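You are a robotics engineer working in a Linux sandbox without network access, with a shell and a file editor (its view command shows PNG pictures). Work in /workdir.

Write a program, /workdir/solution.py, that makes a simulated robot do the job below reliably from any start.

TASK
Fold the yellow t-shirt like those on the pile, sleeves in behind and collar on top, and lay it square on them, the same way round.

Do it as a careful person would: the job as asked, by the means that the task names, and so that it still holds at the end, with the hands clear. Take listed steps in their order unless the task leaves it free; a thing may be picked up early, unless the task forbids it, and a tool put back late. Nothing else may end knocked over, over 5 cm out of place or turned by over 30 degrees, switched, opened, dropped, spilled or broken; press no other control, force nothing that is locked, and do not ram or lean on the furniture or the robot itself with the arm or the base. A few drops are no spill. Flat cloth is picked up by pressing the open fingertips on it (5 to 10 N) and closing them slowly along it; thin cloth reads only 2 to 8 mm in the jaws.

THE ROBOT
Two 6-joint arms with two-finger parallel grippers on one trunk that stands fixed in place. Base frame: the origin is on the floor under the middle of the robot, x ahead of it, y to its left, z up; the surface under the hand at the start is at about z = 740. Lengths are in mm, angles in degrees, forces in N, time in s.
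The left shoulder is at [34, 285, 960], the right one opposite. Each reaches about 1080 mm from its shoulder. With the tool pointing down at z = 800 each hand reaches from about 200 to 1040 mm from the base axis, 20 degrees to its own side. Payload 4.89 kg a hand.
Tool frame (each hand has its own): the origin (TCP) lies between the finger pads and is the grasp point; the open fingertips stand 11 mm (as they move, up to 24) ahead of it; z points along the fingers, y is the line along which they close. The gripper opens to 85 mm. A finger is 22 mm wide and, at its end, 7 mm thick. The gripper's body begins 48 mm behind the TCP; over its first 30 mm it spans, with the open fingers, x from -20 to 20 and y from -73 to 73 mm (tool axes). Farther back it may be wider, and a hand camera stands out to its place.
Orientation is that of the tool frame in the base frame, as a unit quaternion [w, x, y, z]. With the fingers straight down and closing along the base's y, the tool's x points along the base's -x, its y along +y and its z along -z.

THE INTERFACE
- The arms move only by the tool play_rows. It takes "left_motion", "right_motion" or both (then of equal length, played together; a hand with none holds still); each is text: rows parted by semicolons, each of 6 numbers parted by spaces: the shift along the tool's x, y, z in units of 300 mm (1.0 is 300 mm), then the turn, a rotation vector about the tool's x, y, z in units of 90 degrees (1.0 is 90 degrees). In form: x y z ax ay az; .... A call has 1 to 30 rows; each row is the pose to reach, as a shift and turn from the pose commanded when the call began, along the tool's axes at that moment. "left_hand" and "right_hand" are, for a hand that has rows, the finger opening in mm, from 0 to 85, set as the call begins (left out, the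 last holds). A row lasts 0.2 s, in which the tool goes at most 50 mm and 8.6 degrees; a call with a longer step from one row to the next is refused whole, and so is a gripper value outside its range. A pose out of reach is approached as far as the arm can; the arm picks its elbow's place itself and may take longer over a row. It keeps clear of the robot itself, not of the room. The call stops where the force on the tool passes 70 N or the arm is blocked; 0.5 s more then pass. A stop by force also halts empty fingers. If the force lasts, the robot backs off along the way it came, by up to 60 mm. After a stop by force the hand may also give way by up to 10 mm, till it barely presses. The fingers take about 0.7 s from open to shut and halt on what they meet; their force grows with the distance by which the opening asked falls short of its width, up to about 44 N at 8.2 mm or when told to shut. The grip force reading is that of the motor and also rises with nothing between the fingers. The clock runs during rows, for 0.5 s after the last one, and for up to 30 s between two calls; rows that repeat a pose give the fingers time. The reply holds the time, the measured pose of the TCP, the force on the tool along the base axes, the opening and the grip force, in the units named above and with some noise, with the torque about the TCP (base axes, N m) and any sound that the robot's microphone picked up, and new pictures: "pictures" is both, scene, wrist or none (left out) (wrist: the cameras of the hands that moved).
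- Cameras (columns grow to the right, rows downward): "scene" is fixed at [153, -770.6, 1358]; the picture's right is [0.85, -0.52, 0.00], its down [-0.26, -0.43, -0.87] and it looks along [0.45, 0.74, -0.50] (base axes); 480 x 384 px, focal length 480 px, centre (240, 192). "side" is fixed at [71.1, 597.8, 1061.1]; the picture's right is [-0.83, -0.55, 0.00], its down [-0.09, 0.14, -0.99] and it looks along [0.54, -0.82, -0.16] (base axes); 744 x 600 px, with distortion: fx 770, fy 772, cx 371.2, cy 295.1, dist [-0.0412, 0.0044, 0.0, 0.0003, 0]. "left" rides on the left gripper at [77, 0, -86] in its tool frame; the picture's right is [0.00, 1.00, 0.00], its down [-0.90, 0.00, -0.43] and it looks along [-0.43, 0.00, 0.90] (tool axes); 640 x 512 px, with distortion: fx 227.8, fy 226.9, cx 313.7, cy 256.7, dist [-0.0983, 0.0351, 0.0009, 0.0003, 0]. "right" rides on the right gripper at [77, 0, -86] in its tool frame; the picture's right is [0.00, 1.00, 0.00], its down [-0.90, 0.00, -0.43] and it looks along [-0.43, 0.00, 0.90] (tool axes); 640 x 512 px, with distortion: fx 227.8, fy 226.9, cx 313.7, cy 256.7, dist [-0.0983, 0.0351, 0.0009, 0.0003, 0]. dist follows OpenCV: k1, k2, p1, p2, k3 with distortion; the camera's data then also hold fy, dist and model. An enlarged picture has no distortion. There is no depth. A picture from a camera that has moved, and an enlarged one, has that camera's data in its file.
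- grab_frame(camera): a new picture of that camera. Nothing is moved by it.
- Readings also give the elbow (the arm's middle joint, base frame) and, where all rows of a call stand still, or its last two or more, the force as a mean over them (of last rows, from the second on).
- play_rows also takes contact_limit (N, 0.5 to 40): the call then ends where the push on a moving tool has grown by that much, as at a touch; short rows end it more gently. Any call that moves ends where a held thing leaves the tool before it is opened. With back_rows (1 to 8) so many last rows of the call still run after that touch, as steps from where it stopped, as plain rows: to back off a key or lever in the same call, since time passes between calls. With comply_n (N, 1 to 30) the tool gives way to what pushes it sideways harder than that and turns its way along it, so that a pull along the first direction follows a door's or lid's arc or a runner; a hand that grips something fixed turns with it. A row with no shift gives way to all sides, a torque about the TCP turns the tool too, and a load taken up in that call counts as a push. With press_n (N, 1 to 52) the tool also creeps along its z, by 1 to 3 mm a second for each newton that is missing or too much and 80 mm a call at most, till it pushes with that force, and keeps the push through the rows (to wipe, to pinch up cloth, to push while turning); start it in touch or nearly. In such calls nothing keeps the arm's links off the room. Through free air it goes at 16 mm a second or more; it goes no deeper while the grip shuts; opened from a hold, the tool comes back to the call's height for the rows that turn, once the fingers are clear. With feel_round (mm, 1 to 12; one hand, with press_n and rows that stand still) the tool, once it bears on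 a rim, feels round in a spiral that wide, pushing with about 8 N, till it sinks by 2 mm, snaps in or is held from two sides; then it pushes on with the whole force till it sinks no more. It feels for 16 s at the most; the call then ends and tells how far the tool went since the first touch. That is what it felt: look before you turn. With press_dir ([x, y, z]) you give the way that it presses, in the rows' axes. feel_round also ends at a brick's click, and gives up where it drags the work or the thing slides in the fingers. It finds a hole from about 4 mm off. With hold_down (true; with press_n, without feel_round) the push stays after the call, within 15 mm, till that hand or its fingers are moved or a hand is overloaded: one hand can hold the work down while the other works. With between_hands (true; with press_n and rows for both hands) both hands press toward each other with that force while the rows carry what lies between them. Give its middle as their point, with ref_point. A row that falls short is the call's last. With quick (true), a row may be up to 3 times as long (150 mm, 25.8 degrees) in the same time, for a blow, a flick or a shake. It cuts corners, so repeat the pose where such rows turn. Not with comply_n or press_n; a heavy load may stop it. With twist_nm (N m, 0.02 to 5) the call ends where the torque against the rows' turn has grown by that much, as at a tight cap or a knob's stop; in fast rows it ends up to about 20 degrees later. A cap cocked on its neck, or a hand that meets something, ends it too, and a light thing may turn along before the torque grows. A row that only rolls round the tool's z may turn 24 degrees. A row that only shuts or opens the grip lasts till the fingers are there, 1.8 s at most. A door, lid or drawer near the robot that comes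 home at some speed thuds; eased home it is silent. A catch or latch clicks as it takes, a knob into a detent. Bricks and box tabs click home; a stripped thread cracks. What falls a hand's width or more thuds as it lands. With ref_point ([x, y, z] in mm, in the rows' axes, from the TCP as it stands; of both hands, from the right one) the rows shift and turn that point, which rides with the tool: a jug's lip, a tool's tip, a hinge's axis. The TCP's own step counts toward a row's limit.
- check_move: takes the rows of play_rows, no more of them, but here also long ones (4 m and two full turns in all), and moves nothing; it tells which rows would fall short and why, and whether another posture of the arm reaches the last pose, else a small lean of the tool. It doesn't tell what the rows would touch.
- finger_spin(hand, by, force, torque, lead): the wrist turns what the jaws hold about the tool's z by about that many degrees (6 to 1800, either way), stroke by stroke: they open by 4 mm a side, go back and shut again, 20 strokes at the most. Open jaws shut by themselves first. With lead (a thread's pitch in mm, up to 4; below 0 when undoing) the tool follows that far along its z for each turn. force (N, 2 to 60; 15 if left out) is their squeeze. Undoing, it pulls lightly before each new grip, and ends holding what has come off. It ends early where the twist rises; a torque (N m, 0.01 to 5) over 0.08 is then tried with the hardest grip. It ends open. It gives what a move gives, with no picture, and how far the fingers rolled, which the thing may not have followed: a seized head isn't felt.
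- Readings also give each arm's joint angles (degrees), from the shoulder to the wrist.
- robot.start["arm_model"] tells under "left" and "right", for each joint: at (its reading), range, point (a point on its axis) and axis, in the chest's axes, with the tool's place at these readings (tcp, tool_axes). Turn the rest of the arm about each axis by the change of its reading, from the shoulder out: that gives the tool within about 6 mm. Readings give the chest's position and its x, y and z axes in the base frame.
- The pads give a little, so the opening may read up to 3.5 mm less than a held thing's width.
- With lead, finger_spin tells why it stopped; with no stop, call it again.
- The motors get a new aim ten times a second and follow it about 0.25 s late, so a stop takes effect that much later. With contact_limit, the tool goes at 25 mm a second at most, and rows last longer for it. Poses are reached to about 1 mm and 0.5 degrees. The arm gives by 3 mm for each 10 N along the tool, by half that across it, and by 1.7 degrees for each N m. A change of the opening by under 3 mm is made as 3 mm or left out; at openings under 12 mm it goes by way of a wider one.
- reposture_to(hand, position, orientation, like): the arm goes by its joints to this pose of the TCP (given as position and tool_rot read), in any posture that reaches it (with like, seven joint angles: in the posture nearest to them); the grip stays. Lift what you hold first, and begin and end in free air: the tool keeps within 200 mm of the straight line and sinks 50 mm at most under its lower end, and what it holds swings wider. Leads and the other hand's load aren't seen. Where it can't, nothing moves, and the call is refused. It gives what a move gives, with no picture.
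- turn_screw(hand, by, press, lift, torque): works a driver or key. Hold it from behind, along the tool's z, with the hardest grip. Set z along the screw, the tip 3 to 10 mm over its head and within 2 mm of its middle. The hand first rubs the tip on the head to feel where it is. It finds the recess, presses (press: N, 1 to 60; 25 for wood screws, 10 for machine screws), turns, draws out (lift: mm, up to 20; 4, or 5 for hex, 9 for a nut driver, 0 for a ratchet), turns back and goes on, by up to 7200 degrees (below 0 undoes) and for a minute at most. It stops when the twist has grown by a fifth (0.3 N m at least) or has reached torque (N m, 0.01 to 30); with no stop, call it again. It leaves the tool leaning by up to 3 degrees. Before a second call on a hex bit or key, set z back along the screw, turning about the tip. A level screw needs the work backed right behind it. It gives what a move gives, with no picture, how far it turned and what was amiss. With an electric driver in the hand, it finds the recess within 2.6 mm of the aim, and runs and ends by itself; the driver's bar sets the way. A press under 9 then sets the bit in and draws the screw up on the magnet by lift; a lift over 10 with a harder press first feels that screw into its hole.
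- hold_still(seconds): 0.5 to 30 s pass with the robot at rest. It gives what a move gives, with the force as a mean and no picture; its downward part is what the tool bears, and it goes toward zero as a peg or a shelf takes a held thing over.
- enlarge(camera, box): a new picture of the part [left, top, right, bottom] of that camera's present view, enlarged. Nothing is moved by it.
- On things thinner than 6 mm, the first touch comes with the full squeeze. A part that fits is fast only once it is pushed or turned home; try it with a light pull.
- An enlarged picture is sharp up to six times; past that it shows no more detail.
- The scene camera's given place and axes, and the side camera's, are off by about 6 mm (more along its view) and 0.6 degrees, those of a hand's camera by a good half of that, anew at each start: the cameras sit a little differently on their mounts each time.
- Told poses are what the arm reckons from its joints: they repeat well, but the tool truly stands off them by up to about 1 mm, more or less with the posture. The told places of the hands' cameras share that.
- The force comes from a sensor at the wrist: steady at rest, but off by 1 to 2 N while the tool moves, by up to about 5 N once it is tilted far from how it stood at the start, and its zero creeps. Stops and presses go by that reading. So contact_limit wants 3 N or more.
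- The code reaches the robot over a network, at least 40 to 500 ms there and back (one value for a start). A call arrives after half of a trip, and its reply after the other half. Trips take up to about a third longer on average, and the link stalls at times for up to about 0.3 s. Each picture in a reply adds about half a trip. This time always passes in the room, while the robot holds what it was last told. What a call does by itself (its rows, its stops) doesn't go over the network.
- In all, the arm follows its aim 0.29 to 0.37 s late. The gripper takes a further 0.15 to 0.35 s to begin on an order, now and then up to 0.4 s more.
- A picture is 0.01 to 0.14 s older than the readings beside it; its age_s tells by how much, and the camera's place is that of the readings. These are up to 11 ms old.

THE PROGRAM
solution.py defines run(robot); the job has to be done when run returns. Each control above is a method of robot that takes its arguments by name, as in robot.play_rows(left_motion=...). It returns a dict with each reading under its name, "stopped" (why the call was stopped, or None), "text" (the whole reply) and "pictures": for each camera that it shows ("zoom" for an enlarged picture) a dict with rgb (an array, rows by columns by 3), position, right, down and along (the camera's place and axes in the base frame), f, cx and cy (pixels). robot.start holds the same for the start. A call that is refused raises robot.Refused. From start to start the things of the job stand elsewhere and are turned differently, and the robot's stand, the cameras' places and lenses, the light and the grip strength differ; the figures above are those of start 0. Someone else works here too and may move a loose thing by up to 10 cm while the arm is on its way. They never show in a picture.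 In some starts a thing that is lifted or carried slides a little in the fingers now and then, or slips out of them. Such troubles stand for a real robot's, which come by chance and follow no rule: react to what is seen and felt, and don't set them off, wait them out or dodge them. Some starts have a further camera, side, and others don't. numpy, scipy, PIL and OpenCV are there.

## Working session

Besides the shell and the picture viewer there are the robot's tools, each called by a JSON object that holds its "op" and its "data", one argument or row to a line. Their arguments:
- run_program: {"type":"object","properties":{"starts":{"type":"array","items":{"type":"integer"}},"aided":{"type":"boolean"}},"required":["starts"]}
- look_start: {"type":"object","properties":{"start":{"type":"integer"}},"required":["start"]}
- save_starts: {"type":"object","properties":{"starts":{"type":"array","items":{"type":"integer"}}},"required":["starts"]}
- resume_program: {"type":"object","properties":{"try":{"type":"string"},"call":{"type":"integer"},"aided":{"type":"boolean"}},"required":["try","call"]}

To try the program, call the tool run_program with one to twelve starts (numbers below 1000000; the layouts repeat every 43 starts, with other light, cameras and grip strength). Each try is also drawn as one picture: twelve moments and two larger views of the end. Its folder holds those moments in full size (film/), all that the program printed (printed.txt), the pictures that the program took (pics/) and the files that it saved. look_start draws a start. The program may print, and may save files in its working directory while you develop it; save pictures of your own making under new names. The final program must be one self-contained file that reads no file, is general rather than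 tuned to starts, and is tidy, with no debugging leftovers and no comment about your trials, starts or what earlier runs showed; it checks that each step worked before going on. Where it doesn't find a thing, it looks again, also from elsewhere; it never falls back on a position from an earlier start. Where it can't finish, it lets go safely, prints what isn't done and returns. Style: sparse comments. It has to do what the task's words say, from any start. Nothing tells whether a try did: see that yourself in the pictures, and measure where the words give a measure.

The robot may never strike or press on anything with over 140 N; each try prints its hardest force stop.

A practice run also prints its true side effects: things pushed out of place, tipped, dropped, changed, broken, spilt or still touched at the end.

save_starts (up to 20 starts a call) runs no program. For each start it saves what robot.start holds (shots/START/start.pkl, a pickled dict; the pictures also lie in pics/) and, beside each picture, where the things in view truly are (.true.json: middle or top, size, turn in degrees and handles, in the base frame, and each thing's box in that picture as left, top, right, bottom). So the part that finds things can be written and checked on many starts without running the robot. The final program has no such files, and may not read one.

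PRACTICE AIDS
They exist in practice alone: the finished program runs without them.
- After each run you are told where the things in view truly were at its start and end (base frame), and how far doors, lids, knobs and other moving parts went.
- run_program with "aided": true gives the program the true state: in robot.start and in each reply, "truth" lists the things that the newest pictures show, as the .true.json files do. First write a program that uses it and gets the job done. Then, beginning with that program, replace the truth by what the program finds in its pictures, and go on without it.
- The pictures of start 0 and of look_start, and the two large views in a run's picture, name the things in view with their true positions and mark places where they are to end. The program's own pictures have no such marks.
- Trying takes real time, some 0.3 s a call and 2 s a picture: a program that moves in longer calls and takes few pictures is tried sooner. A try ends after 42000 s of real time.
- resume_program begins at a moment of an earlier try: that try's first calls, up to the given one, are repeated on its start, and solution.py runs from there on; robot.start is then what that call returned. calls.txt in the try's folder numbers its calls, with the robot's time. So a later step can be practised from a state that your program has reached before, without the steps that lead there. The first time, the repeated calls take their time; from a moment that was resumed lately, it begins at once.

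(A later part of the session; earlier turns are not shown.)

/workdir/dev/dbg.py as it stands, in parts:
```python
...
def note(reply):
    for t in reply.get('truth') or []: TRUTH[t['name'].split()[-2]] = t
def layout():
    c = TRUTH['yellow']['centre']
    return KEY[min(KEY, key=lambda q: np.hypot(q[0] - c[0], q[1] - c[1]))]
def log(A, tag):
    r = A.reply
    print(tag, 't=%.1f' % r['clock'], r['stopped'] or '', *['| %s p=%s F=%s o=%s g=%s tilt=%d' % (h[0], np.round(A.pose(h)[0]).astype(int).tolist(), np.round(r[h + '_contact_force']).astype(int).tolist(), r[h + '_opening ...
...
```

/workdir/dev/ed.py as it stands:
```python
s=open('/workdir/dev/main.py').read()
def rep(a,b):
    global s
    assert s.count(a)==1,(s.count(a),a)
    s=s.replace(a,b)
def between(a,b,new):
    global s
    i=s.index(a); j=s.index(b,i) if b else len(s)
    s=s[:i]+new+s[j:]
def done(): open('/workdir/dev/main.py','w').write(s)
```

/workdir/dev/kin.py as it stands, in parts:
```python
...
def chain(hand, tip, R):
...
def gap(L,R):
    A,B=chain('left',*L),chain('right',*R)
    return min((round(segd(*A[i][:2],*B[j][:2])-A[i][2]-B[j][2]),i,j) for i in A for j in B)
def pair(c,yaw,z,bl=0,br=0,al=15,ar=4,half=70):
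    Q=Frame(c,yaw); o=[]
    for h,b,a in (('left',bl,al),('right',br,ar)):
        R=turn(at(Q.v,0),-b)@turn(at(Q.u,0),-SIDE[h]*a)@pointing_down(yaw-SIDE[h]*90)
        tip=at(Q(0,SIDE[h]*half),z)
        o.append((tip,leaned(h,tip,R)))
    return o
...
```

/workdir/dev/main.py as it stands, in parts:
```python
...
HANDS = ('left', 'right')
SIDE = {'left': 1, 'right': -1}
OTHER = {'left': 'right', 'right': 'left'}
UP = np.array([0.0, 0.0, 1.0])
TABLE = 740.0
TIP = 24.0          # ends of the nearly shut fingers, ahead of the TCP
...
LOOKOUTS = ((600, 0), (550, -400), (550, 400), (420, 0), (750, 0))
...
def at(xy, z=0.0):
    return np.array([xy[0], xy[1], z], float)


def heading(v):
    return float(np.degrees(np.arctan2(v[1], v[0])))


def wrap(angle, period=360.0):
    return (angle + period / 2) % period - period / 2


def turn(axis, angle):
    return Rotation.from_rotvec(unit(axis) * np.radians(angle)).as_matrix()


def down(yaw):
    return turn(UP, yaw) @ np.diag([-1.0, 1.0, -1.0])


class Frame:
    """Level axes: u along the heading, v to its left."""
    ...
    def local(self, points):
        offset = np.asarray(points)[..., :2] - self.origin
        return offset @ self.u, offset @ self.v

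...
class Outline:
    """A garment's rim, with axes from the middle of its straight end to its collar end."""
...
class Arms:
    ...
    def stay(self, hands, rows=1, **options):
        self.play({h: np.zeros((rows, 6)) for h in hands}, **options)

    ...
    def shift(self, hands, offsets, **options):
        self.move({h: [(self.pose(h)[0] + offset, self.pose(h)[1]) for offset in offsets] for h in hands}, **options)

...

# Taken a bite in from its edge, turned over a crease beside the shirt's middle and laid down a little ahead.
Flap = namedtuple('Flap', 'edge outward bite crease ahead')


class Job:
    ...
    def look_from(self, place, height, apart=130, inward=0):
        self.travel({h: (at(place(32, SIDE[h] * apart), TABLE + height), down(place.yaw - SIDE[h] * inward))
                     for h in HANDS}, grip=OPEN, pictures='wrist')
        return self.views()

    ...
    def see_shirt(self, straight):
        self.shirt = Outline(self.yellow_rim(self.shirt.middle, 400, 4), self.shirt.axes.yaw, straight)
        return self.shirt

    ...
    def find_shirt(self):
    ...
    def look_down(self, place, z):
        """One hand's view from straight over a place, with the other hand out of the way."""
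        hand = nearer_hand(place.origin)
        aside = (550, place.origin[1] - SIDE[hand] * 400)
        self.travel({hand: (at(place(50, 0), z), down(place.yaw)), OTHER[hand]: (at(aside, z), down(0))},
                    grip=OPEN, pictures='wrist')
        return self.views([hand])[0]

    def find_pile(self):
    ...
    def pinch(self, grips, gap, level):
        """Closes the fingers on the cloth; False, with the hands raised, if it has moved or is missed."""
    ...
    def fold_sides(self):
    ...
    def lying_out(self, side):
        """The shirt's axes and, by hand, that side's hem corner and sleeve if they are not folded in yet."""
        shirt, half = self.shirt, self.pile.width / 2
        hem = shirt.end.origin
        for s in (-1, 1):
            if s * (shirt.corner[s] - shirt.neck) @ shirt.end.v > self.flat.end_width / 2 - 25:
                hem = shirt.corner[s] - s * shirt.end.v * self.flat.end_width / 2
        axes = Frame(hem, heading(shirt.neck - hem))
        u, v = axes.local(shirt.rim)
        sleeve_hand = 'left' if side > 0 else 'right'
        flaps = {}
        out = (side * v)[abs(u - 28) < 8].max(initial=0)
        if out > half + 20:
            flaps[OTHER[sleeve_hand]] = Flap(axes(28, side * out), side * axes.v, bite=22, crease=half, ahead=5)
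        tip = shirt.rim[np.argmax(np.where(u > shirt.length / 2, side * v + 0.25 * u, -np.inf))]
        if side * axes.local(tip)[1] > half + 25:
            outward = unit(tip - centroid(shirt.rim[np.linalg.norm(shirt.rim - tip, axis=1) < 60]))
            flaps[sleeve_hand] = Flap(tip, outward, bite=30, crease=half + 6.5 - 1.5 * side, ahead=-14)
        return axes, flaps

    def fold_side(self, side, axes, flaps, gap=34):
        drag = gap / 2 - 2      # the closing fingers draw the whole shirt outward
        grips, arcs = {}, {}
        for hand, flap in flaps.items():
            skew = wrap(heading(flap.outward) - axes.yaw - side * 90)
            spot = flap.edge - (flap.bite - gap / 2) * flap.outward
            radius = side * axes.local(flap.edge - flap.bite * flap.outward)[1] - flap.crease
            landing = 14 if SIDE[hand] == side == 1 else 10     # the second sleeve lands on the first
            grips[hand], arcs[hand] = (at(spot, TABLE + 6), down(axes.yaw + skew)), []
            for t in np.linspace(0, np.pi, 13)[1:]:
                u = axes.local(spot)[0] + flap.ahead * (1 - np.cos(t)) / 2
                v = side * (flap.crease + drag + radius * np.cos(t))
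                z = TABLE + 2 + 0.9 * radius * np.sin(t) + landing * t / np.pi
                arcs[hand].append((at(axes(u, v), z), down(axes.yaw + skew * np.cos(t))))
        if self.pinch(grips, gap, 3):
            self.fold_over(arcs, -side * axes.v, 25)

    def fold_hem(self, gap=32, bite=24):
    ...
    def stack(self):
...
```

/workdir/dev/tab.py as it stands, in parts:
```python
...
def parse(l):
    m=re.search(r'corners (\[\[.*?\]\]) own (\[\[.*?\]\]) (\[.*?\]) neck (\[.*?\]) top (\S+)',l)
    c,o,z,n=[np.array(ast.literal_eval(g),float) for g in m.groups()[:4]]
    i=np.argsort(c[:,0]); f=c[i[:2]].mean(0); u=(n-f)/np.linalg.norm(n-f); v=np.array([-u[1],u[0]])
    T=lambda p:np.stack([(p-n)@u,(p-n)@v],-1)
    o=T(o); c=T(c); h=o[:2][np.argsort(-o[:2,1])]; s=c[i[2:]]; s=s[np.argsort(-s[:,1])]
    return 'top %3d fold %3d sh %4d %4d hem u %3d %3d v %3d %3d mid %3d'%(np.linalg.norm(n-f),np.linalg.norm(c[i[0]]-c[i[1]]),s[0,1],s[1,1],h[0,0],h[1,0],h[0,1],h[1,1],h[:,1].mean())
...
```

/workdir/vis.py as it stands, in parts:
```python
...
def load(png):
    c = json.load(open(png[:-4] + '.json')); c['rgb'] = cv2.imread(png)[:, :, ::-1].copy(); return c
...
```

View /workdir/runs/016_start134/film.png

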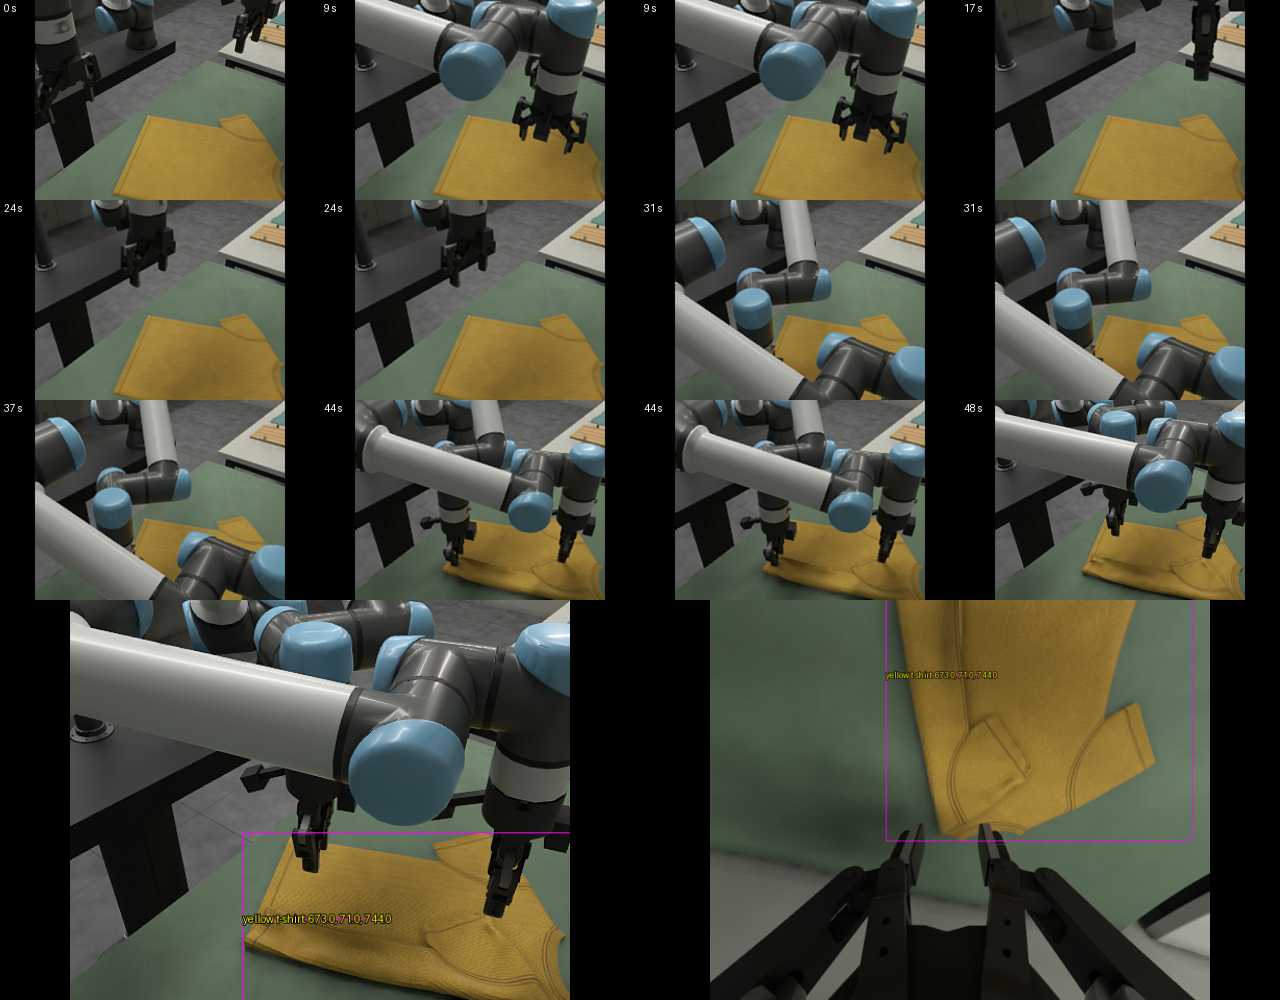

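```bash
cd /workdir && python3 - <<'E'
import glob,re
for f in sorted(glob.glob('runs/0[01]*_start*/printed.txt')):
    if f[5:8]<'007': continue
    L=open(f).read().splitlines(); out=[]
    prev=None
    for l in L:
        m=re.search(r't=(\S+)',l)
        o=re.findall(r'o=(\S+) g=(\S+)',l)
        if 'fold_side/pinch' in l and len(o)==2 and min(float(o[0][0]),float(o[1][0]))<15:
            out.append('%.1fs %s'%(float(m.group(1))-prev,' '.join('%s/%d'%(a,float(b)) for a,b in o)))
        if m and o: prev=float(m.group(1))
    if out: print(f[5:-12].ljust(14),' | '.join(out))
E
python3 - <<'E'
import sys; sys.path.insert(0,'/workdir/dev')
from kin import *
import main as M
print(gap((np.array([532,-81,766.]),M.down(27)),(np.array([764,97,805.]),M.down(20))))
print(gap((np.array([526,-76,769.]),M.down(27)),(np.array([779,104,809.]),M.down(20))))
print('blocked',gap(*pair((262,-418),0,1007,half=79)))
E
```

```text
010_start0     2.1s 3.1/43 2.4/43 | 2.5s 2.4/44 2.0/44
010_start10    2.6s 0.0/24 3.0/29 | 2.0s 2.2/30 3.0/29 | 2.6s 2.2/30 3.3/30
010_start11    6.2s 3.1/43 2.8/15 | 3.3s 2.0/42 2.0/43
010_start15    2.5s 3.6/42 2.8/42 | 2.2s 2.0/42 3.2/41
010_start16    6.3s 3.2/24 3.5/10 | 6.3s 3.2/3 2.3/24
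010_start22    2.5s 2.9/25 2.4/24 | 2.0s 2.4/25 2.9/25
010_start23    2.0s 3.6/36 2.4/37 | 1.9s 2.4/36 3.2/36
010_start26    6.0s 3.1/34 3.6/11 | 2.3s 2.3/34 2.7/35
010_start28    2.0s 2.0/33 2.0/32 | 6.2s 3.3/8 2.4/33
010_start4     3.3s 3.5/44 2.3/44 | 6.3s 2.7/12 3.1/44
010_start5     6.2s 4.0/22 3.6/4 | 2.4s 2.8/22 2.4/23
010_start7     2.8s 3.1/41 2.7/42 | 3.1s 2.3/41 3.1/41
011_start43    3.2s 3.9/22 3.1/22 | 3.0s 3.1/22 2.9/22
011_start50    6.4s 3.7/28 4.4/3 | 2.5s 2.7/27 3.7/27
011_start53    6.3s 3.6/30 3.6/6 | 2.1s 2.9/30 3.2/30
011_start56    2.1s 2.4/37 2.4/36 | 2.0s 2.7/37 1.5/36
011_start59    2.2s 4.0/22 2.5/23 | 6.3s 3.2/10 2.5/23
011_start60    6.3s 3.6/21 4.8/1 | 6.2s 3.6/8 2.4/21
011_start61    2.1s 3.5/38 2.9/38 | 2.9s 2.9/38 3.5/39
011_start64    1.9s 3.6/25 2.9/25 | 1.9s 1.9/25 2.9/25
011_start65    2.2s 3.2/26 2.0/25 | 6.4s 3.6/4 2.4/25
011_start67    2.5s 3.2/42 2.5/43 | 6.1s 3.2/16 1.5/43
011_start69    6.1s 4.0/23 4.0/3 | 6.1s 4.0/4 2.6/24
011_start72    2.0s 2.4/20 2.4/20 | 1.9s 3.2/21 2.4/20
015_start107   2.5s 2.3/34 2.7/33 | 1.9s 2.3/33 1.9/34
015_start112   2.5s 3.6/37 2.4/37 | 2.3s 2.9/38 1.9/37
015_start44    2.0s 3.2/36 2.5/37 | 6.1s 3.2/9 3.5/37
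015_start45    3.0s 3.2/40 2.8/40 | 2.2s 2.4/40 2.0/40
015_start46    1.8s 3.6/37 2.4/36 | 1.9s 2.4/37 3.2/36
015_start49    3.0s 1.9/33 2.6/33 | 2.9s 2.6/32 3.2/32 | 6.2s 3.2/13 3.5/32
015_start51    6.5s 2.7/32 3.5/4 | 2.9s 2.7/32 1.9/33
015_start52    2.0s 3.7/27 3.0/26 | 2.6s 2.2/26 2.2/26
015_start55    1.9s 4.0/22 2.5/23 | 1.9s 2.5/23 2.9/22
015_start62    6.2s 3.2/25 2.8/9 | 2.0s 2.3/26 2.3/26
015_start86    1.9s 3.6/22 3.1/22 | 2.5s 2.3/21 2.3/23
015_start99    3.1s 3.6/30 2.4/29 | 2.1s 2.4/29 1.6/30
016_start130   1.9s 3.6/30 2.4/29 | 6.0s 3.6/9 2.0/29
016_start133   2.9s 0.0/22 2.4/28 | 2.0s 0.0/23 2.8/28 | 2.1s 2.1/28 2.8/28 | 6.2s 3.1/3 2.8/28
016_start134   6.4s 2.5/23 4.5/2
016_start137   6.1s 2.3/35 3.5/6 | 6.1s 3.2/6 3.5/35
016_start140   2.0s 3.6/28 2.9/28 | 3.6s 2.9/28 2.2/28
016_start143   3.3s 3.6/35 2.8/34 | 6.1s 2.8/12 2.8/35
016_start144   2.6s 2.9/42 2.4/41 | 2.6s 2.0/41 3.3/41
016_start149   2.4s 0.0/18 2.9/22 | 1.9s 2.0/21 3.2/21 | 2.7s 2.3/21 2.3/21
016_start152   1.9s 3.6/31 2.6/31 | 2.0s 2.3/31 2.0/31
016_start154   2.5s 2.4/41 2.7/41 | 2.1s 2.4/41 3.7/42
016_start156   2.6s 3.1/33 2.3/33 | 2.0s 2.3/33 2.1/34
016_start157   6.2s 3.0/24 4.6/3 | 6.2s 3.0/9 3.4/24
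(17, 'w3', 'fore')
(17, 'w3', 'fore')
blocked (27, 'fing', 'upper')
```

```bash
cd /workdir/dev && cat > dry.py <<'E'
import sys,pickle,traceback,glob,json
sys.path.insert(0,'/workdir/dev')
import numpy as np, main as M
from main import *
import kin
S0=pickle.load(open('/workdir/shots/0/start.pkl','rb'))
def fastgap(L,R):
    A,B=kin.chain('left',*L),kin.chain('right',*R); n=list(A)
    a0=np.array([A[k][0] for k in n]);a1=np.array([A[k][1] for k in n]);r=np.array([A[k][2] for k in n])
    b0=np.array([B[k][0] for k in n]);u=np.array([B[k][1] for k in n])-b0
    P=a0[:,None]+np.linspace(0,1,25)[None,:,None]*(a1-a0)[:,None]
    D=P[:,:,None]-b0; k=np.clip((D*u).sum(-1)/(u*u).sum(-1),0,1)
    d=np.linalg.norm(D-k[...,None]*u,axis=-1).min(1)-r[:,None]-r
    i,j=np.unravel_index(d.argmin(),d.shape); return round(d[i,j]),n[i],n[j]
def poly(F,pts):
    P=np.array([F(*p) for p in pts]); out=[]
    for a,b in zip(P,np.roll(P,-1,0)): out+=list(np.linspace(a,b,int(np.linalg.norm(b-a)/4)+2)[:-1])
    return np.array(out)
FLAT=[(0,165),(262,165),(252,205),(345,255),(412,150),(436,65),(444,55),(434,0)]
STRIP=[(0,87),(428,89),(436,65),(444,55),(434,0)]
PACK=[(0,88),(207,88),(215,65),(223,55),(213,0)]
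def shape(l,r): return l+[(u,-v) for u,v in r[::-1][1:]]
class Robot:
    Refused=KeyError
    def __init__(s):
        s.start={k:v for k,v in S0.items() if k!='pictures'}; s.r=dict(s.start); s.log={}; s.tag=''
    def play_rows(s,**o):
        r=dict(s.r); r['stopped']=None; P={}
        for h in HANDS:
            w,x,y,z=r[h+'_tool_rot']; R=Rotation.from_quat([x,y,z,w]).as_matrix(); p=np.array(r[h+'_position'],float)
            rows=np.array([[float(n) for n in t.split()] for t in o[h+'_motion'].split(';')]) if h+'_motion' in o else np.zeros((1,6))
            d=np.diff(np.vstack([np.zeros(6),rows]),axis=0)
            assert np.linalg.norm(d[:,:3],axis=1).max()*300<50
            P[h]=[(p+R@q[:3]*300,R@Rotation.from_rotvec(q[3:]*90,degrees=True).as_matrix()) for q in rows]
            r[h+'_position']=P[h][-1][0]; r[h+'_tool_rot']=np.roll(Rotation.from_matrix(P[h][-1][1]).as_quat(),1)
            if h+'_hand' in o: r[h+'_opening']=max(o[h+'_hand'],3)
            r[h+'_contact_force']=[0,0,8]
        names=[f.name for f in traceback.extract_stack() if f.name not in('move','play','play_rows','shift','stay','<module>','trial','<lambda>','<listcomp>','carry','travel','mapstar','worker','run','_bootstrap','_launch','__init__','_Popen','start','_repopulate_pool_static','_repopulate_pool','Pool')]
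        tag='/'.join(names)+s.tag
        for i in range(max(map(len,P.values()))):
            Q=[P[h][min(i,len(P[h])-1)] for h in HANDS]; Q=[(p+TIP*R[:,2],R) for p,R in Q]
            g=fastgap(*Q)+(np.round(Q[0][0]).astype(int).tolist(),np.round(Q[1][0]).astype(int).tolist())
            s.log[tag]=min(s.log.get(tag,(999,)),g)
        s.r=r; return r
def trial(a):
    c,yaw,pc,pyaw=a
    rb=Robot(); job=Job(rb); F=Frame(Frame(c,yaw)(-231,0),yaw)
    st={'rim':poly(F,shape(FLAT,FLAT)),'F':F}
    class TV:
        def __init__(s,*a,**k): pass
        def rims(s): return [st['rim']]
    M.TopView=TV; M.calibrate=lambda v:job.mounts
    job.views=lambda hands=HANDS:[None]*len(hands)
    job.shirt_has_moved=job.pile_has_moved=lambda *a:False
    def wrapm(name,post):
        old=getattr(job,name)
        def f(*a,**k):
            if name=='fold_side': rb.tag=str(a[0])
            r=old(*a,**k); post(*a); return r
        setattr(job,name,f)
    def sided(side,*a):
        st['F']=Frame(st['F'](0,side*(15 if side<0 else -10)),yaw); st['rim']=poly(st['F'],shape(FLAT if side<0 else STRIP,STRIP))
    wrapm('fold_side',sided)
    def spun(t): st['rim']=poly(Frame(t(-111,0),t.yaw),shape(PACK,PACK))
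    wrapm('spin',spun)
    try:
        job.find_shirt()
        job.look_from(Frame(LOOKOUTS[0],0),400); job.look_down(Frame(np.add(pc,(0,200)),0),TABLE+340); job.look_down(Frame(pc,0),TABLE+280)
        job.pile=Outline(poly(Frame(Frame(pc,pyaw)(-108,0),pyaw),[(u*216/223,v) for u,v in shape(PACK,PACK)]),pyaw); job.pile_top=782
        job.fold_sides(); rb.tag=''
        def hemmed(*a): st['rim']=poly(Frame(st['F'](207,0),yaw),shape(PACK,PACK))
        wrapm('fold_over',hemmed)
        job.fold_hem(); job.stack(); job.look_down(job.pile.middle,1030)
    except Trouble as e: rb.log['TROUBLE '+str(e)+' '+traceback.extract_tb(e.__traceback__)[1].name]=(-99,)
    return rb.log
def known():
    out=[]
    for k in range(30):
        th={}
        for f in glob.glob(f'/workdir/shots/{k}/pics/*.true.json'):
            for t in json.load(open(f))['things']: th[t['name']]=t
        y=th['yellow t-shirt']; b=th['folded blue t-shirt']
        out.append((y['centre'][:2],round(heading(np.array(y['neck'])-y['centre'])),b['centre'][:2],b['yaw']+90))
    return out
if __name__=='__main__':
    from multiprocessing import Pool
    K=known(); rng=np.random.default_rng(1); A=list(K)
    for n in range(int(sys.argv[1])):
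        c,y,pc,py=K[n%30]; d=rng.uniform(-35,35,2)
        A.append((np.round(c+d).tolist(),round(np.clip(y+rng.uniform(-18,18),-30,33)),np.round(pc+d+rng.uniform(-15,15,2)).tolist(),round(np.clip(py+rng.uniform(-15,15),-35,33))))
    R=Pool(4).map(trial,A)
    for tag in dict.fromkeys(t for r in R for t in r):
        v=sorted((r[tag],i) for i,r in enumerate(R) if tag in r)
        if v[0][0][0]<55:
            print(tag,'n<20:',sum(g[0]<20 for g,_ in v),'n<35:',sum(g[0]<35 for g,_ in v),'known',[(i,g[:3]) for g,i in v if i<30][:3])
            for g,i in v[:2]: print('      ',g,A[i])
E
nproc; time python3 dry.py 150
```

```text
2
look_down n<20: 1 n<35: 7 known [(0, (36, 'fing', 'sh')), (16, (46, 'fing', 'sh')), (4, (46, 'fing', 'sh'))]
       (3, 'fing', 'sh', [217, -335, 877], [234, -498, 877]) ([539.0, -54.0], -9, [324.0, -424.0], 10)
       (26, 'fing', 'sh', [296, -369, 880], [236, -542, 880]) ([493.0, -114.0], 9, [357.0, -526.0], -24)
fold_sides/f/fold_side/pinch-1 n<20: 6 n<35: 9 known [(0, (32, 'cam', 'sh')), (5, (33, 'w2', 'elbow')), (10, (37, 'cam', 'sh'))]
       (10, 'cam', 'sh', [257, -253, 822], [513, -472, 822]) ([506.0, -188.0], -23, [492.0, -626.0], 12)
       (14, 'cam', 'sh', [276, -267, 824], [546, -473, 824]) ([520.0, -189.0], -19, [516.0, -611.0], 18)
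fold_sides/f/fold_side/pinch/press-1 n<20: 0 n<35: 5 known [(5, (46, 'w2', 'elbow')), (10, (51, 'w2', 'upper')), (0, (53, 'w2', 'upper'))]
       (20, 'w3', 'fore', [593, -211, 746], [905, -120, 746]) ([685.0, 31.0], 31, [568.0, -464.0], 30)
       (24, 'w2', 'upper', [306, -362, 746], [615, -461, 746]) ([517.0, -213.0], -3, [507.0, -633.0], 12)
fold_sides/f/fold_side/fold_over-1 n<20: 8 n<35: 22 known [(5, (-4, 'w3', 'fore')), (29, (44, 'w3', 'fore')), (24, (52, 'w3', 'fore'))]
       (-19, 'w3', 'fore', [540, -112, 752], [758, 97, 752]) ([685.0, 31.0], 31, [568.0, -464.0], 30)
       (-7, 'w3', 'fore', [508, -121, 752], [719, 96, 752]) ([648.0, 27.0], 33, [431.0, -422.0], 3)
fold_sides/f/fold_side/fold_over/lay-1 n<20: 9 n<35: 20 known [(5, (-4, 'w3', 'fore')), (29, (41, 'w3', 'fore')), (22, (45, 'w3', 'w2'))]
       (-19, 'w3', 'fore', [518, -76, 802], [736, 133, 802]) ([685.0, 31.0], 31, [568.0, -464.0], 30)
       (-11, 'w3', 'fore', [485, -86, 802], [696, 131, 802]) ([648.0, 27.0], 33, [431.0, -422.0], 3)
fold_sides/see_shirt/yellow_rim/look_from-1 n<20: 10 n<35: 22 known [(5, (1, 'w3', 'fore')), (29, (31, 'w3', 'fore')), (22, (32, 'w3', 'w2'))]
       (-25, 'w3', 'fore', [518, -76, 846], [736, 133, 846]) ([685.0, 31.0], 31, [568.0, -464.0], 30)
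       (-20, 'w3', 'fore', [485, -86, 846], [696, 131, 846]) ([648.0, 27.0], 33, [431.0, -422.0], 3)
fold_sides/f/fold_side/pinch1 n<20: 0 n<35: 2 known [(27, (90, 'fore', 'w3')), (22, (101, 'upper', 'w2')), (17, (104, 'upper', 'w3'))]
       (28, 'fore', 'w3', [838, 195, 790], [524, 280, 790]) ([628.0, 53.0], -30, [614.0, -337.0], 24)
       (33, 'fore', 'w3', [822, 199, 790], [508, 284, 790]) ([612.0, 57.0], -30, [595.0, -360.0], 25)
fold_sides/f/fold_side/pinch/press1 n<20: 0 n<35: 0 known [(27, (99, 'fore', 'w3')), (22, (107, 'upper', 'w2')), (17, (108, 'upper', 'w3'))]
       (39, 'fore', 'w3', [838, 195, 746], [524, 280, 746]) ([628.0, 53.0], -30, [614.0, -337.0], 24)
       (45, 'fore', 'w3', [822, 199, 746], [508, 284, 746]) ([612.0, 57.0], -30, [595.0, -360.0], 25)
fold_sides/f/fold_side/fold_over1 n<20: 2 n<35: 4 known [(27, (52, 'fore', 'w3')), (15, (60, 'fore', 'w3')), (21, (77, 'fore', 'w3'))]
       (8, 'w2', 'w1', [677, -25, 756], [457, 185, 752]) ([612.0, 57.0], -30, [595.0, -360.0], 25)
       (11, 'w2', 'w1', [693, -29, 756], [473, 181, 752]) ([628.0, 53.0], -30, [614.0, -337.0], 24)
fold_sides/f/fold_side/fold_over/lay1 n<20: 2 n<35: 4 known [(27, (51, 'fore', 'w3')), (15, (60, 'fore', 'w3')), (21, (77, 'fore', 'w3'))]
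       (8, 'fore', 'w3', [672, -65, 806], [452, 144, 802]) ([628.0, 53.0], -30, [614.0, -337.0], 24)
       (8, 'w2', 'w1', [677, -25, 756], [457, 185, 752]) ([612.0, 57.0], -30, [595.0, -360.0], 25)
fold_sides/see_shirt/yellow_rim/look_from1 n<20: 4 n<35: 4 known [(27, (42, 'fore', 'w3')), (15, (54, 'fore', 'w3')), (21, (71, 'fore', 'w3'))]
       (-5, 'fore', 'w3', [672, -65, 845], [452, 144, 844]) ([628.0, 53.0], -30, [614.0, -337.0], 24)
       (0, 'fore', 'w3', [657, -49, 879], [438, 138, 879]) ([612.0, 57.0], -30, [595.0, -360.0], 25)
stack/lift_onto_pile/lay n<20: 1 n<35: 1 known [(0, (50, 'fing', 'sh')), (18, (52, 'w3', 'w2')), (16, (55, 'fing', 'sh'))]
       (19, 'fing', 'sh', [204, -377, 848], [228, -509, 848]) ([539.0, -54.0], -9, [324.0, -424.0], 10)
       (40, 'fing', 'sh', [282, -419, 848], [227, -542, 848]) ([493.0, -114.0], 9, [357.0, -526.0], -24)
TROUBLE the left hand cannot reach that far stack n<20: 1 n<35: 1 known []
       (-99,) ([515.0, -211.0], 2, [511.0, -650.0], 9)
real	0m35.195s
user	1m8.944s
sys	0m0.264s
```

```bash
cd /workdir/dev && cp main.py main_v16.py && cat > e17.py <<'E'
exec(open('ed.py').read())
rep('''# Taken a bite in from its edge, turned over a crease beside the shirt's middle and laid down a little ahead.
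Flap = namedtuple('Flap', 'edge outward bite crease ahead')
''', '''# A flap is taken a bite in from its edge, turned over its crease and laid down a little ahead,
# while the wrist rolls inward from the first to the second angle.
Flap = namedtuple('Flap', 'edge outward bite crease ahead roll')
''')
rep('''            flaps[OTHER[sleeve_hand]] = Flap(axes(28, side * out), side * axes.v, bite=22, crease=half, ahead=5)
''', '''            clear_of_other_arm = np.clip(-side * axes.yaw - 10, 0, 22)
            flaps[OTHER[sleeve_hand]] = Flap(axes(28, side * out), side * axes.v, bite=22, crease=half, ahead=5,
                                             roll=(-2.5, clear_of_other_arm))
''')
rep("crease=half + 6.5 - 1.5 * side, ahead=-14)", "crease=half + 6.5 - 1.5 * side, ahead=-14, roll=(0, 0))")
between("            landing = 14 if SIDE", "        if self.pinch(grips, gap, 3)", '''            landing = 14 if SIDE[hand] == side == 1 else 10     # the second sleeve lands on the first
            arc = []
            for t in np.linspace(0, np.pi, 13):
                u = axes.local(spot)[0] + flap.ahead * (1 - np.cos(t)) / 2
                v = side * (flap.crease + drag + radius * np.cos(t))
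                z = TABLE + 2 + 0.9 * radius * np.sin(t) + landing * t / np.pi
                roll = turn(at(axes.u), side * np.interp(t, (0, np.pi), flap.roll))
                arc.append((at(axes(u, v), z), roll @ down(axes.yaw + skew * np.cos(t))))
            grips[hand], arcs[hand] = (at(spot, TABLE + 6), arc[0][1]), arc[1:]
''')
done()
E
python3 e17.py; python3 -c "
from main import *
R=turn([1,0,0],-1*20)@down(0); print('side -1, wrist offset',-266*R[:,2])"; python3 dry.py 150
```

```text
side -1, wrist offset [ -0.          90.97735812 249.95823713]
look_down n<20: 1 n<35: 7 known [(0, (36, 'fing', 'sh')), (16, (46, 'fing', 'sh')), (4, (46, 'fing', 'sh'))]
       (3, 'fing', 'sh', [217, -335, 877], [234, -498, 877]) ([539.0, -54.0], -9, [324.0, -424.0], 10)
       (26, 'fing', 'sh', [296, -369, 880], [236, -542, 880]) ([493.0, -114.0], 9, [357.0, -526.0], -24)
fold_sides/f/fold_side/pinch-1 n<20: 6 n<35: 9 known [(5, (28, 'w2', 'elbow')), (0, (30, 'cam', 'sh')), (10, (36, 'cam', 'sh'))]
       (5, 'cam', 'sh', [257, -253, 822], [513, -472, 822]) ([506.0, -188.0], -23, [492.0, -626.0], 12)
       (5, 'w3', 'fore', [593, -211, 789], [905, -120, 789]) ([685.0, 31.0], 31, [568.0, -464.0], 30)
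fold_sides/f/fold_side/pinch/press-1 n<20: 3 n<35: 7 known [(5, (37, 'w3', 'fore')), (10, (44, 'w2', 'upper')), (0, (47, 'w2', 'upper'))]
       (9, 'w3', 'fore', [593, -211, 746], [905, -120, 746]) ([685.0, 31.0], 31, [568.0, -464.0], 30)
       (15, 'w3', 'fore', [565, -218, 746], [873, -116, 746]) ([648.0, 27.0], 33, [431.0, -422.0], 3)
fold_sides/f/fold_side/fold_over-1 n<20: 1 n<35: 5 known [(5, (46, 'w3', 'fore')), (10, (48, 'w2', 'upper')), (0, (52, 'w2', 'upper'))]
       (19, 'w3', 'fore', [592, -208, 754], [902, -116, 769]) ([685.0, 31.0], 31, [568.0, -464.0], 30)
       (23, 'w2', 'upper', [306, -359, 754], [615, -456, 769]) ([517.0, -213.0], -3, [507.0, -633.0], 12)
fold_sides/f/fold_side/fold_over/lay-1 n<20: 0 n<35: 1 known [(22, (53, 'w3', 'w2')), (5, (74, 'w3', 'fore')), (7, (75, 'w3', 'fore'))]
       (23, 'w3', 'w2', [491, 130, 802], [709, 339, 802]) ([658.0, 237.0], 31, [657.0, -305.0], 10)
       (39, 'w3', 'w2', [530, 82, 802], [804, 209, 802]) ([722.0, 129.0], 12, [550.0, -341.0], -19)
fold_sides/see_shirt/yellow_rim/look_from-1 n<20: 1 n<35: 2 known [(22, (48, 'w3', 'w2')), (24, (59, 'w3', 'w2')), (5, (63, 'w3', 'w2'))]
       (18, 'w3', 'w2', [494, 146, 882], [710, 325, 882]) ([658.0, 237.0], 31, [657.0, -305.0], 10)
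       (32, 'w3', 'w2', [533, 92, 880], [803, 197, 880]) ([722.0, 129.0], 12, [550.0, -341.0], -19)
fold_sides/f/fold_side/pinch1 n<20: 0 n<35: 2 known [(27, (80, 'fore', 'w3')), (22, (92, 'upper', 'w2')), (15, (96, 'fore', 'w3'))]
       (20, 'fore', 'w3', [838, 195, 790], [524, 280, 790]) ([628.0, 53.0], -30, [614.0, -337.0], 24)
       (25, 'fore', 'w3', [822, 199, 790], [508, 284, 790]) ([612.0, 57.0], -30, [595.0, -360.0], 25)
fold_sides/f/fold_side/pinch/press1 n<20: 0 n<35: 1 known [(27, (89, 'fore', 'w3')), (22, (98, 'upper', 'w2')), (17, (101, 'upper', 'w3'))]
       (31, 'fore', 'w3', [838, 195, 746], [524, 280, 746]) ([628.0, 53.0], -30, [614.0, -337.0], 24)
       (37, 'fore', 'w3', [822, 199, 746], [508, 284, 746]) ([612.0, 57.0], -30, [595.0, -360.0], 25)
fold_sides/f/fold_side/fold_over1 n<20: 0 n<35: 0 known [(15, (60, 'fore', 'w3')), (27, (77, 'fore', 'w3')), (21, (91, 'fore', 'w3'))]
       (42, 'fore', 'w3', [835, 190, 770], [523, 277, 754]) ([628.0, 53.0], -30, [614.0, -337.0], 24)
       (44, 'fore', 'w3', [801, 37, 756], [521, 154, 752]) ([711.0, 90.0], -9, [540.0, -386.0], -15)
fold_sides/f/fold_side/fold_over/lay1 n<20: 0 n<35: 0 known [(15, (60, 'fore', 'w3')), (27, (77, 'fore', 'w3')), (21, (91, 'fore', 'w3'))]
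       (44, 'fore', 'w3', [801, 37, 756], [521, 154, 752]) ([711.0, 90.0], -9, [540.0, -386.0], -15)
       (46, 'fore', 'w3', [744, 35, 806], [483, 190, 802]) ([675.0, 141.0], -17, [525.0, -333.0], -17)
fold_sides/see_shirt/yellow_rim/look_from1 n<20: 0 n<35: 0 known [(15, (54, 'fore', 'w3')), (27, (70, 'w2', 'w3')), (21, (78, 'w2', 'w3'))]
       (36, 'fore', 'w3', [744, 35, 847], [483, 190, 846]) ([675.0, 141.0], -17, [525.0, -333.0], -17)
       (39, 'fore', 'w3', [794, -5, 848], [514, 112, 847]) ([711.0, 90.0], -9, [540.0, -386.0], -15)
stack/lift_onto_pile/lay n<20: 1 n<35: 1 known [(0, (50, 'fing', 'sh')), (18, (52, 'w3', 'w2')), (16, (55, 'fing', 'sh'))]
       (19, 'fing', 'sh', [204, -377, 848], [228, -509, 848]) ([539.0, -54.0], -9, [324.0, -424.0], 10)
       (40, 'fing', 'sh', [282, -419, 848], [227, -542, 848]) ([493.0, -114.0], 9, [357.0, -526.0], -24)
TROUBLE the left hand cannot reach that far stack n<20: 1 n<35: 1 known []
       (-99,) ([515.0, -211.0], 2, [511.0, -650.0], 9)
```

```bash
cd /workdir/dev && cat > scan.py <<'E'
from dry import *
cases=[((577,-177),(886,-113),27),((593,-211),(905,-120),31),((565,-218),(873,-116),33),((306,-362),(615,-461),-3),((257,-253),(513,-472),-23),((283,-275),(587,-381),-4)]
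def g(c,hp,sp,sr,z=746):
    h,s,y=c; F=Frame((0,0),y); G=Frame((0,0),y+12)
    L=turn(at(F.u),2.5)@turn(at(F.v),hp)@down(y); R=turn(at(G.u),sr)@turn(at(G.v),sp)@down(y+12)
    return fastgap((at(h,z),L),(at(s,z),R))[0]
for hp in (-12,0,12):
  for sp in (-15,0,15):
    for sr in (0,3):
        print(hp,sp,sr,[min(g(c,hp,sp,sr,z) for z in (746,806)) for c in cases])
E
python3 scan.py
```

```text
-12 -15 0 [47, 17, 17, -25, -7, 1]
-12 -15 3 [54, 23, 23, -27, -9, -2]
-12 0 0 [7, -26, -3, -26, -7, 0]
-12 0 3 [2, -36, -2, -28, -7, -3]
-12 15 0 [-60, -66, -88, -34, -11, -13]
-12 15 3 [-58, -67, -90, -36, -11, -15]
0 -15 0 [55, 29, 25, 13, 8, 31]
0 -15 3 [63, 36, 32, 11, 7, 27]
0 0 0 [34, 3, 3, 11, 10, 37]
0 0 3 [32, 4, 9, 9, 9, 34]
0 15 0 [-14, -20, -40, -1, 12, 29]
0 15 3 [-12, -17, -41, -2, 10, 28]
12 -15 0 [16, 22, 21, 23, 15, 28]
12 -15 3 [24, 29, 28, 30, 13, 36]
12 0 0 [49, 22, 20, 53, 19, 61]
12 0 3 [57, 30, 28, 50, 16, 57]
12 15 0 [26, -3, -10, 38, 21, 66]
12 15 3 [33, 5, -3, 36, 19, 63]
```

```bash
cd /workdir/dev && cat > x17.py <<'E'
def run(robot):
    note(robot.start)
    job = Job(robot)
    job.find_shirt(); job.find_pile()
    order = [(-2.5, 6), (0, 0), (2, 0), (-2.5, 0), (-4, 10), (0, 0), (-2.5, 6)]
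    k = 0 if layout() in (10, 4, 20) else layout() % 5
    order = order[k:] + order[:k]
    A = job.arms
    for n, (roll, pitch) in enumerate(order):
        side, gap = -1, 34
        axes, flaps = job.lying_out(side)
        grips = {}
        for hand, flap in flaps.items():
            skew = wrap(heading(flap.outward) - axes.yaw - side * 90)
            spot = flap.edge - (flap.bite - gap / 2) * flap.outward
            R = turn(at(axes.u), side * roll) @ turn(at(axes.v), pitch * (hand == 'left'))
            grips[hand] = (at(spot, TABLE + 6), R @ down(axes.yaw + skew))
        seen_o = []
        h0 = A.holding
        A.holding = lambda: (seen_o.append([(A.reply[h + '_opening'], round(A.reply[h + '_grasp_force'])) for h in HANDS]), h0())[1]
        try:
            ok = job.pinch(grips, gap, 3)
            A.holding = h0
            print('RESULT', n, roll, pitch, ok, seen_o)
            if ok:
                A.shift(list(grips), [at(18 * axes.v, 2)] if 0 else [2 * UP]); A.stay(list(grips), grip=gap); A.shift(list(grips), [60 * UP])
            job.see_shirt(0.5)
        except Trouble as e:
            print('RESULT', n, roll, pitch, 'trouble', e); break
    print(' ' * 3000)
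E
cat main.py dbg.py x17.py > ../solution.py && python3 -c "import ast;ast.parse(open('/workdir/solution.py').read())"
```

```text
(no output)
```

{"op": "run_program", "data": {
  "starts": [10,133,149,173,175,178,180,184,186,187,190,195],
  "aided": true
}}

```text
start 10: the program ran to its end; ended at 134 s after 55 calls; force stops 0; side effects: none; picture: runs/017_start10/film.png
truly, at the start (base frame, mm): yellow t-shirt middle [533.0, -178.0, 742.0], its own corners (two of the hem, then the upper outer ends) [[281.0, -311.0, 742.0], [326.0, 19.0, 742.0], [681.0, 57.0, 743.0], [613.0, -443.0, 743.0]], the middle of its top edge [734.0, -205.0, 742.0], 100% lying open; folded blue t-shirt middle [516.0, -609.0, 771.0], turned -71.0 degrees; folded grey t-shirt middle [524.0, -604.0, 750.0], turned -73.0 degrees
truly, at the end (base frame, mm): yellow t-shirt middle [517.0, -244.0, 743.0], its own corners (two of the hem, then the upper outer ends) [[280.0, -359.0, 750.0], [302.0, -61.0, 742.0], [655.0, -6.0, 742.0], [599.0, -493.0, 741.0]], the middle of its top edge [718.0, -265.0, 742.0], 100% lying open

start 133: the program ran to its end; ended at 136 s after 56 calls; force stops 0; side effects: none; picture: runs/017_start133/film.png
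truly, at the start (base frame, mm): yellow t-shirt middle [546.0, -40.0, 742.0], its own corners (two of the hem, then the upper outer ends) [[333.0, -230.0, 742.0], [298.0, 101.0, 742.0], [633.0, 223.0, 743.0], [687.0, -279.0, 743.0]], the middle of its top edge [747.0, -18.0, 742.0], 100% lying open; folded blue t-shirt middle [404.0, -566.0, 771.0], turned -97.0 degrees; folded grey t-shirt middle [414.0, -569.0, 750.0], turned -99.0 degrees
truly, at the end (base frame, mm): yellow t-shirt middle [552.0, -117.0, 742.0], its own corners (two of the hem, then the upper outer ends) [[351.0, -296.0, 742.0], [298.0, 10.0, 742.0], [627.0, 149.0, 742.0], [693.0, -328.0, 741.0]], the middle of its top edge [751.0, -88.0, 742.0], 100% lying open

start 149: the program ran to its end; ended at 125 s after 55 calls; force stops 0; side effects: none; picture: runs/017_start149/film.png
truly, at the start (base frame, mm): yellow t-shirt middle [593.0, -4.0, 742.0], its own corners (two of the hem, then the upper outer ends) [[394.0, -208.0, 742.0], [336.0, 120.0, 742.0], [662.0, 265.0, 743.0], [750.0, -232.0, 743.0]], the middle of its top edge [793.0, 32.0, 742.0], 100% lying open; folded blue t-shirt middle [509.0, -400.0, 771.0], turned -89.0 degrees; folded grey t-shirt middle [522.0, -393.0, 750.0], turned -91.0 degrees
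truly, at the end (base frame, mm): yellow t-shirt middle [601.0, -77.0, 743.0], its own corners (two of the hem, then the upper outer ends) [[409.0, -264.0, 742.0], [342.0, 38.0, 742.0], [666.0, 191.0, 742.0], [747.0, -279.0, 741.0]], the middle of its top edge [799.0, -40.0, 742.0], 100% lying open

start 173: the program ran to its end; ended at 158 s after 56 calls; force stops 0; side effects: none; picture: runs/017_start173/film.png
truly, at the start (base frame, mm): yellow t-shirt middle [561.0, 61.0, 742.0], its own corners (two of the hem, then the upper outer ends) [[353.0, -134.0, 742.0], [309.0, 196.0, 742.0], [642.0, 326.0, 743.0], [707.0, -174.0, 743.0]], the middle of its top edge [762.0, 88.0, 742.0], 100% lying open; folded blue t-shirt middle [548.0, -412.0, 771.0], turned -105.0 degrees; folded grey t-shirt middle [557.0, -413.0, 750.0], turned -108.0 degrees
truly, at the end (base frame, mm): yellow t-shirt middle [567.0, -12.0, 743.0], its own corners (two of the hem, then the upper outer ends) [[370.0, -188.0, 751.0], [311.0, 109.0, 743.0], [638.0, 255.0, 742.0], [705.0, -218.0, 741.0]], the middle of its top edge [765.0, 20.0, 742.0], 100% lying open

start 175: the program ran to its end; ended at 138 s after 56 calls; force stops 0; side effects: none; picture: runs/017_start175/film.png
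truly, at the start (base frame, mm): yellow t-shirt middle [551.0, 34.0, 742.0], its own corners (two of the hem, then the upper outer ends) [[347.0, -166.0, 742.0], [297.0, 163.0, 742.0], [626.0, 300.0, 743.0], [702.0, -199.0, 743.0]], the middle of its top edge [751.0, 64.0, 742.0], 100% lying open; folded blue t-shirt middle [597.0, -353.0, 771.0], turned -118.0 degrees; folded grey t-shirt middle [605.0, -351.0, 750.0], turned -121.0 degrees
truly, at the end (base frame, mm): yellow t-shirt middle [561.0, -43.0, 742.0], its own corners (two of the hem, then the upper outer ends) [[368.0, -230.0, 751.0], [303.0, 74.0, 742.0], [627.0, 225.0, 742.0], [705.0, -249.0, 741.0]], the middle of its top edge [759.0, -8.0, 742.0], 100% lying open; folded blue t-shirt middle [597.0, -353.0, 771.0], turned -118.0 degrees

start 178: the program ran to its end; ended at 128 s after 56 calls; force stops 0; side effects: none; picture: runs/017_start178/film.png
truly, at the start (base frame, mm): yellow t-shirt middle [674.0, 49.0, 742.0], its own corners (two of the hem, then the upper outer ends) [[462.0, -142.0, 742.0], [425.0, 189.0, 742.0], [760.0, 312.0, 743.0], [815.0, -189.0, 743.0]], the middle of its top edge [875.0, 71.0, 742.0], 100% lying open; folded blue t-shirt middle [557.0, -422.0, 771.0], turned -107.0 degrees; folded grey t-shirt middle [566.0, -420.0, 750.0], turned -110.0 degrees
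truly, at the end (base frame, mm): yellow t-shirt middle [685.0, -27.0, 742.0], its own corners (two of the hem, then the upper outer ends) [[476.0, -198.0, 742.0], [438.0, 113.0, 742.0], [774.0, 235.0, 742.0], [811.0, -243.0, 748.0]], the middle of its top edge [887.0, -8.0, 742.0], 100% lying open

start 180: the program ran to its end; ended at 141 s after 56 calls; force stops 0; side effects: none; picture: runs/017_start180/film.png
truly, at the start (base frame, mm): yellow t-shirt middle [576.0, 52.0, 742.0], its own corners (two of the hem, then the upper outer ends) [[361.0, -136.0, 742.0], [329.0, 195.0, 742.0], [666.0, 314.0, 743.0], [714.0, -189.0, 743.0]], the middle of its top edge [778.0, 71.0, 742.0], 100% lying open; folded blue t-shirt middle [493.0, -484.0, 771.0], turned -75.0 degrees; folded grey t-shirt middle [502.0, -477.0, 750.0], turned -77.0 degrees
truly, at the end (base frame, mm): yellow t-shirt middle [587.0, -23.0, 743.0], its own corners (two of the hem, then the upper outer ends) [[376.0, -178.0, 753.0], [342.0, 120.0, 742.0], [680.0, 236.0, 742.0], [713.0, -249.0, 741.0]], the middle of its top edge [788.0, -8.0, 742.0], 100% lying open

start 184: the program ran to its end; ended at 134 s after 56 calls; force stops 0; side effects: none; picture: runs/017_start184/film.png
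truly, at the start (base frame, mm): yellow t-shirt middle [549.0, 24.0, 742.0], its own corners (two of the hem, then the upper outer ends) [[329.0, -158.0, 742.0], [306.0, 174.0, 742.0], [646.0, 284.0, 743.0], [681.0, -219.0, 743.0]], the middle of its top edge [751.0, 39.0, 742.0], 100% lying open; folded blue t-shirt middle [436.0, -453.0, 771.0], turned -110.0 degrees; folded grey t-shirt middle [445.0, -449.0, 750.0], turned -113.0 degrees
truly, at the end (base frame, mm): yellow t-shirt middle [553.0, -51.0, 742.0], its own corners (two of the hem, then the upper outer ends) [[341.0, -221.0, 742.0], [308.0, 93.0, 742.0], [645.0, 209.0, 742.0], [679.0, -269.0, 745.0]], the middle of its top edge [754.0, -35.0, 742.0], 100% lying open

start 186: the program ran to its end; ended at 128 s after 55 calls; force stops 0; side effects: none; picture: runs/017_start186/film.png
truly, at the start (base frame, mm): yellow t-shirt middle [598.0, 34.0, 742.0], its own corners (two of the hem, then the upper outer ends) [[352.0, -111.0, 742.0], [383.0, 221.0, 742.0], [727.0, 274.0, 741.0], [690.0, -226.0, 743.0]], the middle of its top edge [799.0, 17.0, 742.0], 100% lying open; folded blue t-shirt middle [604.0, -394.0, 771.0], turned -92.0 degrees; folded grey t-shirt middle [614.0, -391.0, 750.0], turned -94.0 degrees
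truly, at the end (base frame, mm): yellow t-shirt middle [587.0, -40.0, 742.0], its own corners (two of the hem, then the upper outer ends) [[353.0, -178.0, 742.0], [366.0, 136.0, 742.0], [712.0, 205.0, 741.0], [680.0, -274.0, 741.0]], the middle of its top edge [788.0, -51.0, 742.0], 100% lying open

start 187: the program ran to its end; ended at 131 s after 56 calls; force stops 0; side effects: none; picture: runs/017_start187/film.png
truly, at the start (base frame, mm): yellow t-shirt middle [698.0, 112.0, 742.0], its own corners (two of the hem, then the upper outer ends) [[452.0, -32.0, 742.0], [482.0, 299.0, 742.0], [835.0, 353.0, 743.0], [789.0, -149.0, 743.0]], the middle of its top edge [900.0, 94.0, 742.0], 100% lying open; folded blue t-shirt middle [541.0, -356.0, 771.0], turned -103.0 degrees; folded grey t-shirt middle [551.0, -358.0, 750.0], turned -106.0 degrees
truly, at the end (base frame, mm): yellow t-shirt middle [691.0, 45.0, 743.0], its own corners (two of the hem, then the upper outer ends) [[453.0, -85.0, 748.0], [475.0, 228.0, 742.0], [828.0, 285.0, 742.0], [771.0, -187.0, 741.0]], the middle of its top edge [891.0, 25.0, 742.0], 100% lying open

start 190: the program ran to its end; ended at 138 s after 55 calls; force stops 0; side effects: none; picture: runs/017_start190/film.png
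truly, at the start (base frame, mm): yellow t-shirt middle [621.0, 43.0, 742.0], its own corners (two of the hem, then the upper outer ends) [[430.0, -170.0, 742.0], [359.0, 156.0, 742.0], [679.0, 313.0, 743.0], [787.0, -179.0, 743.0]], the middle of its top edge [819.0, 86.0, 742.0], 100% lying open; folded blue t-shirt middle [568.0, -432.0, 771.0], turned -64.0 degrees; folded grey t-shirt middle [575.0, -423.0, 750.0], turned -67.0 degrees
truly, at the end (base frame, mm): yellow t-shirt middle [634.0, -27.0, 743.0], its own corners (two of the hem, then the upper outer ends) [[450.0, -221.0, 742.0], [369.0, 74.0, 742.0], [684.0, 245.0, 742.0], [788.0, -213.0, 741.0]], the middle of its top edge [830.0, 21.0, 742.0], 100% lying open

start 195: the program ran to its end; ended at 135 s after 56 calls; force stops 0; side effects: none; picture: runs/017_start195/film.png
truly, at the start (base frame, mm): yellow t-shirt middle [553.0, 45.0, 742.0], its own corners (two of the hem, then the upper outer ends) [[346.0, -151.0, 742.0], [301.0, 179.0, 742.0], [633.0, 310.0, 743.0], [700.0, -190.0, 743.0]], the middle of its top edge [754.0, 72.0, 742.0], 100% lying open; folded blue t-shirt middle [456.0, -339.0, 771.0], turned -67.0 degrees; folded grey t-shirt middle [463.0, -335.0, 750.0], turned -69.0 degrees
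truly, at the end (base frame, mm): yellow t-shirt middle [561.0, -24.0, 742.0], its own corners (two of the hem, then the upper outer ends) [[359.0, -197.0, 742.0], [310.0, 106.0, 742.0], [638.0, 240.0, 742.0], [699.0, -239.0, 741.0]], the middle of its top edge [760.0, 3.0, 742.0], 100% lying open
```

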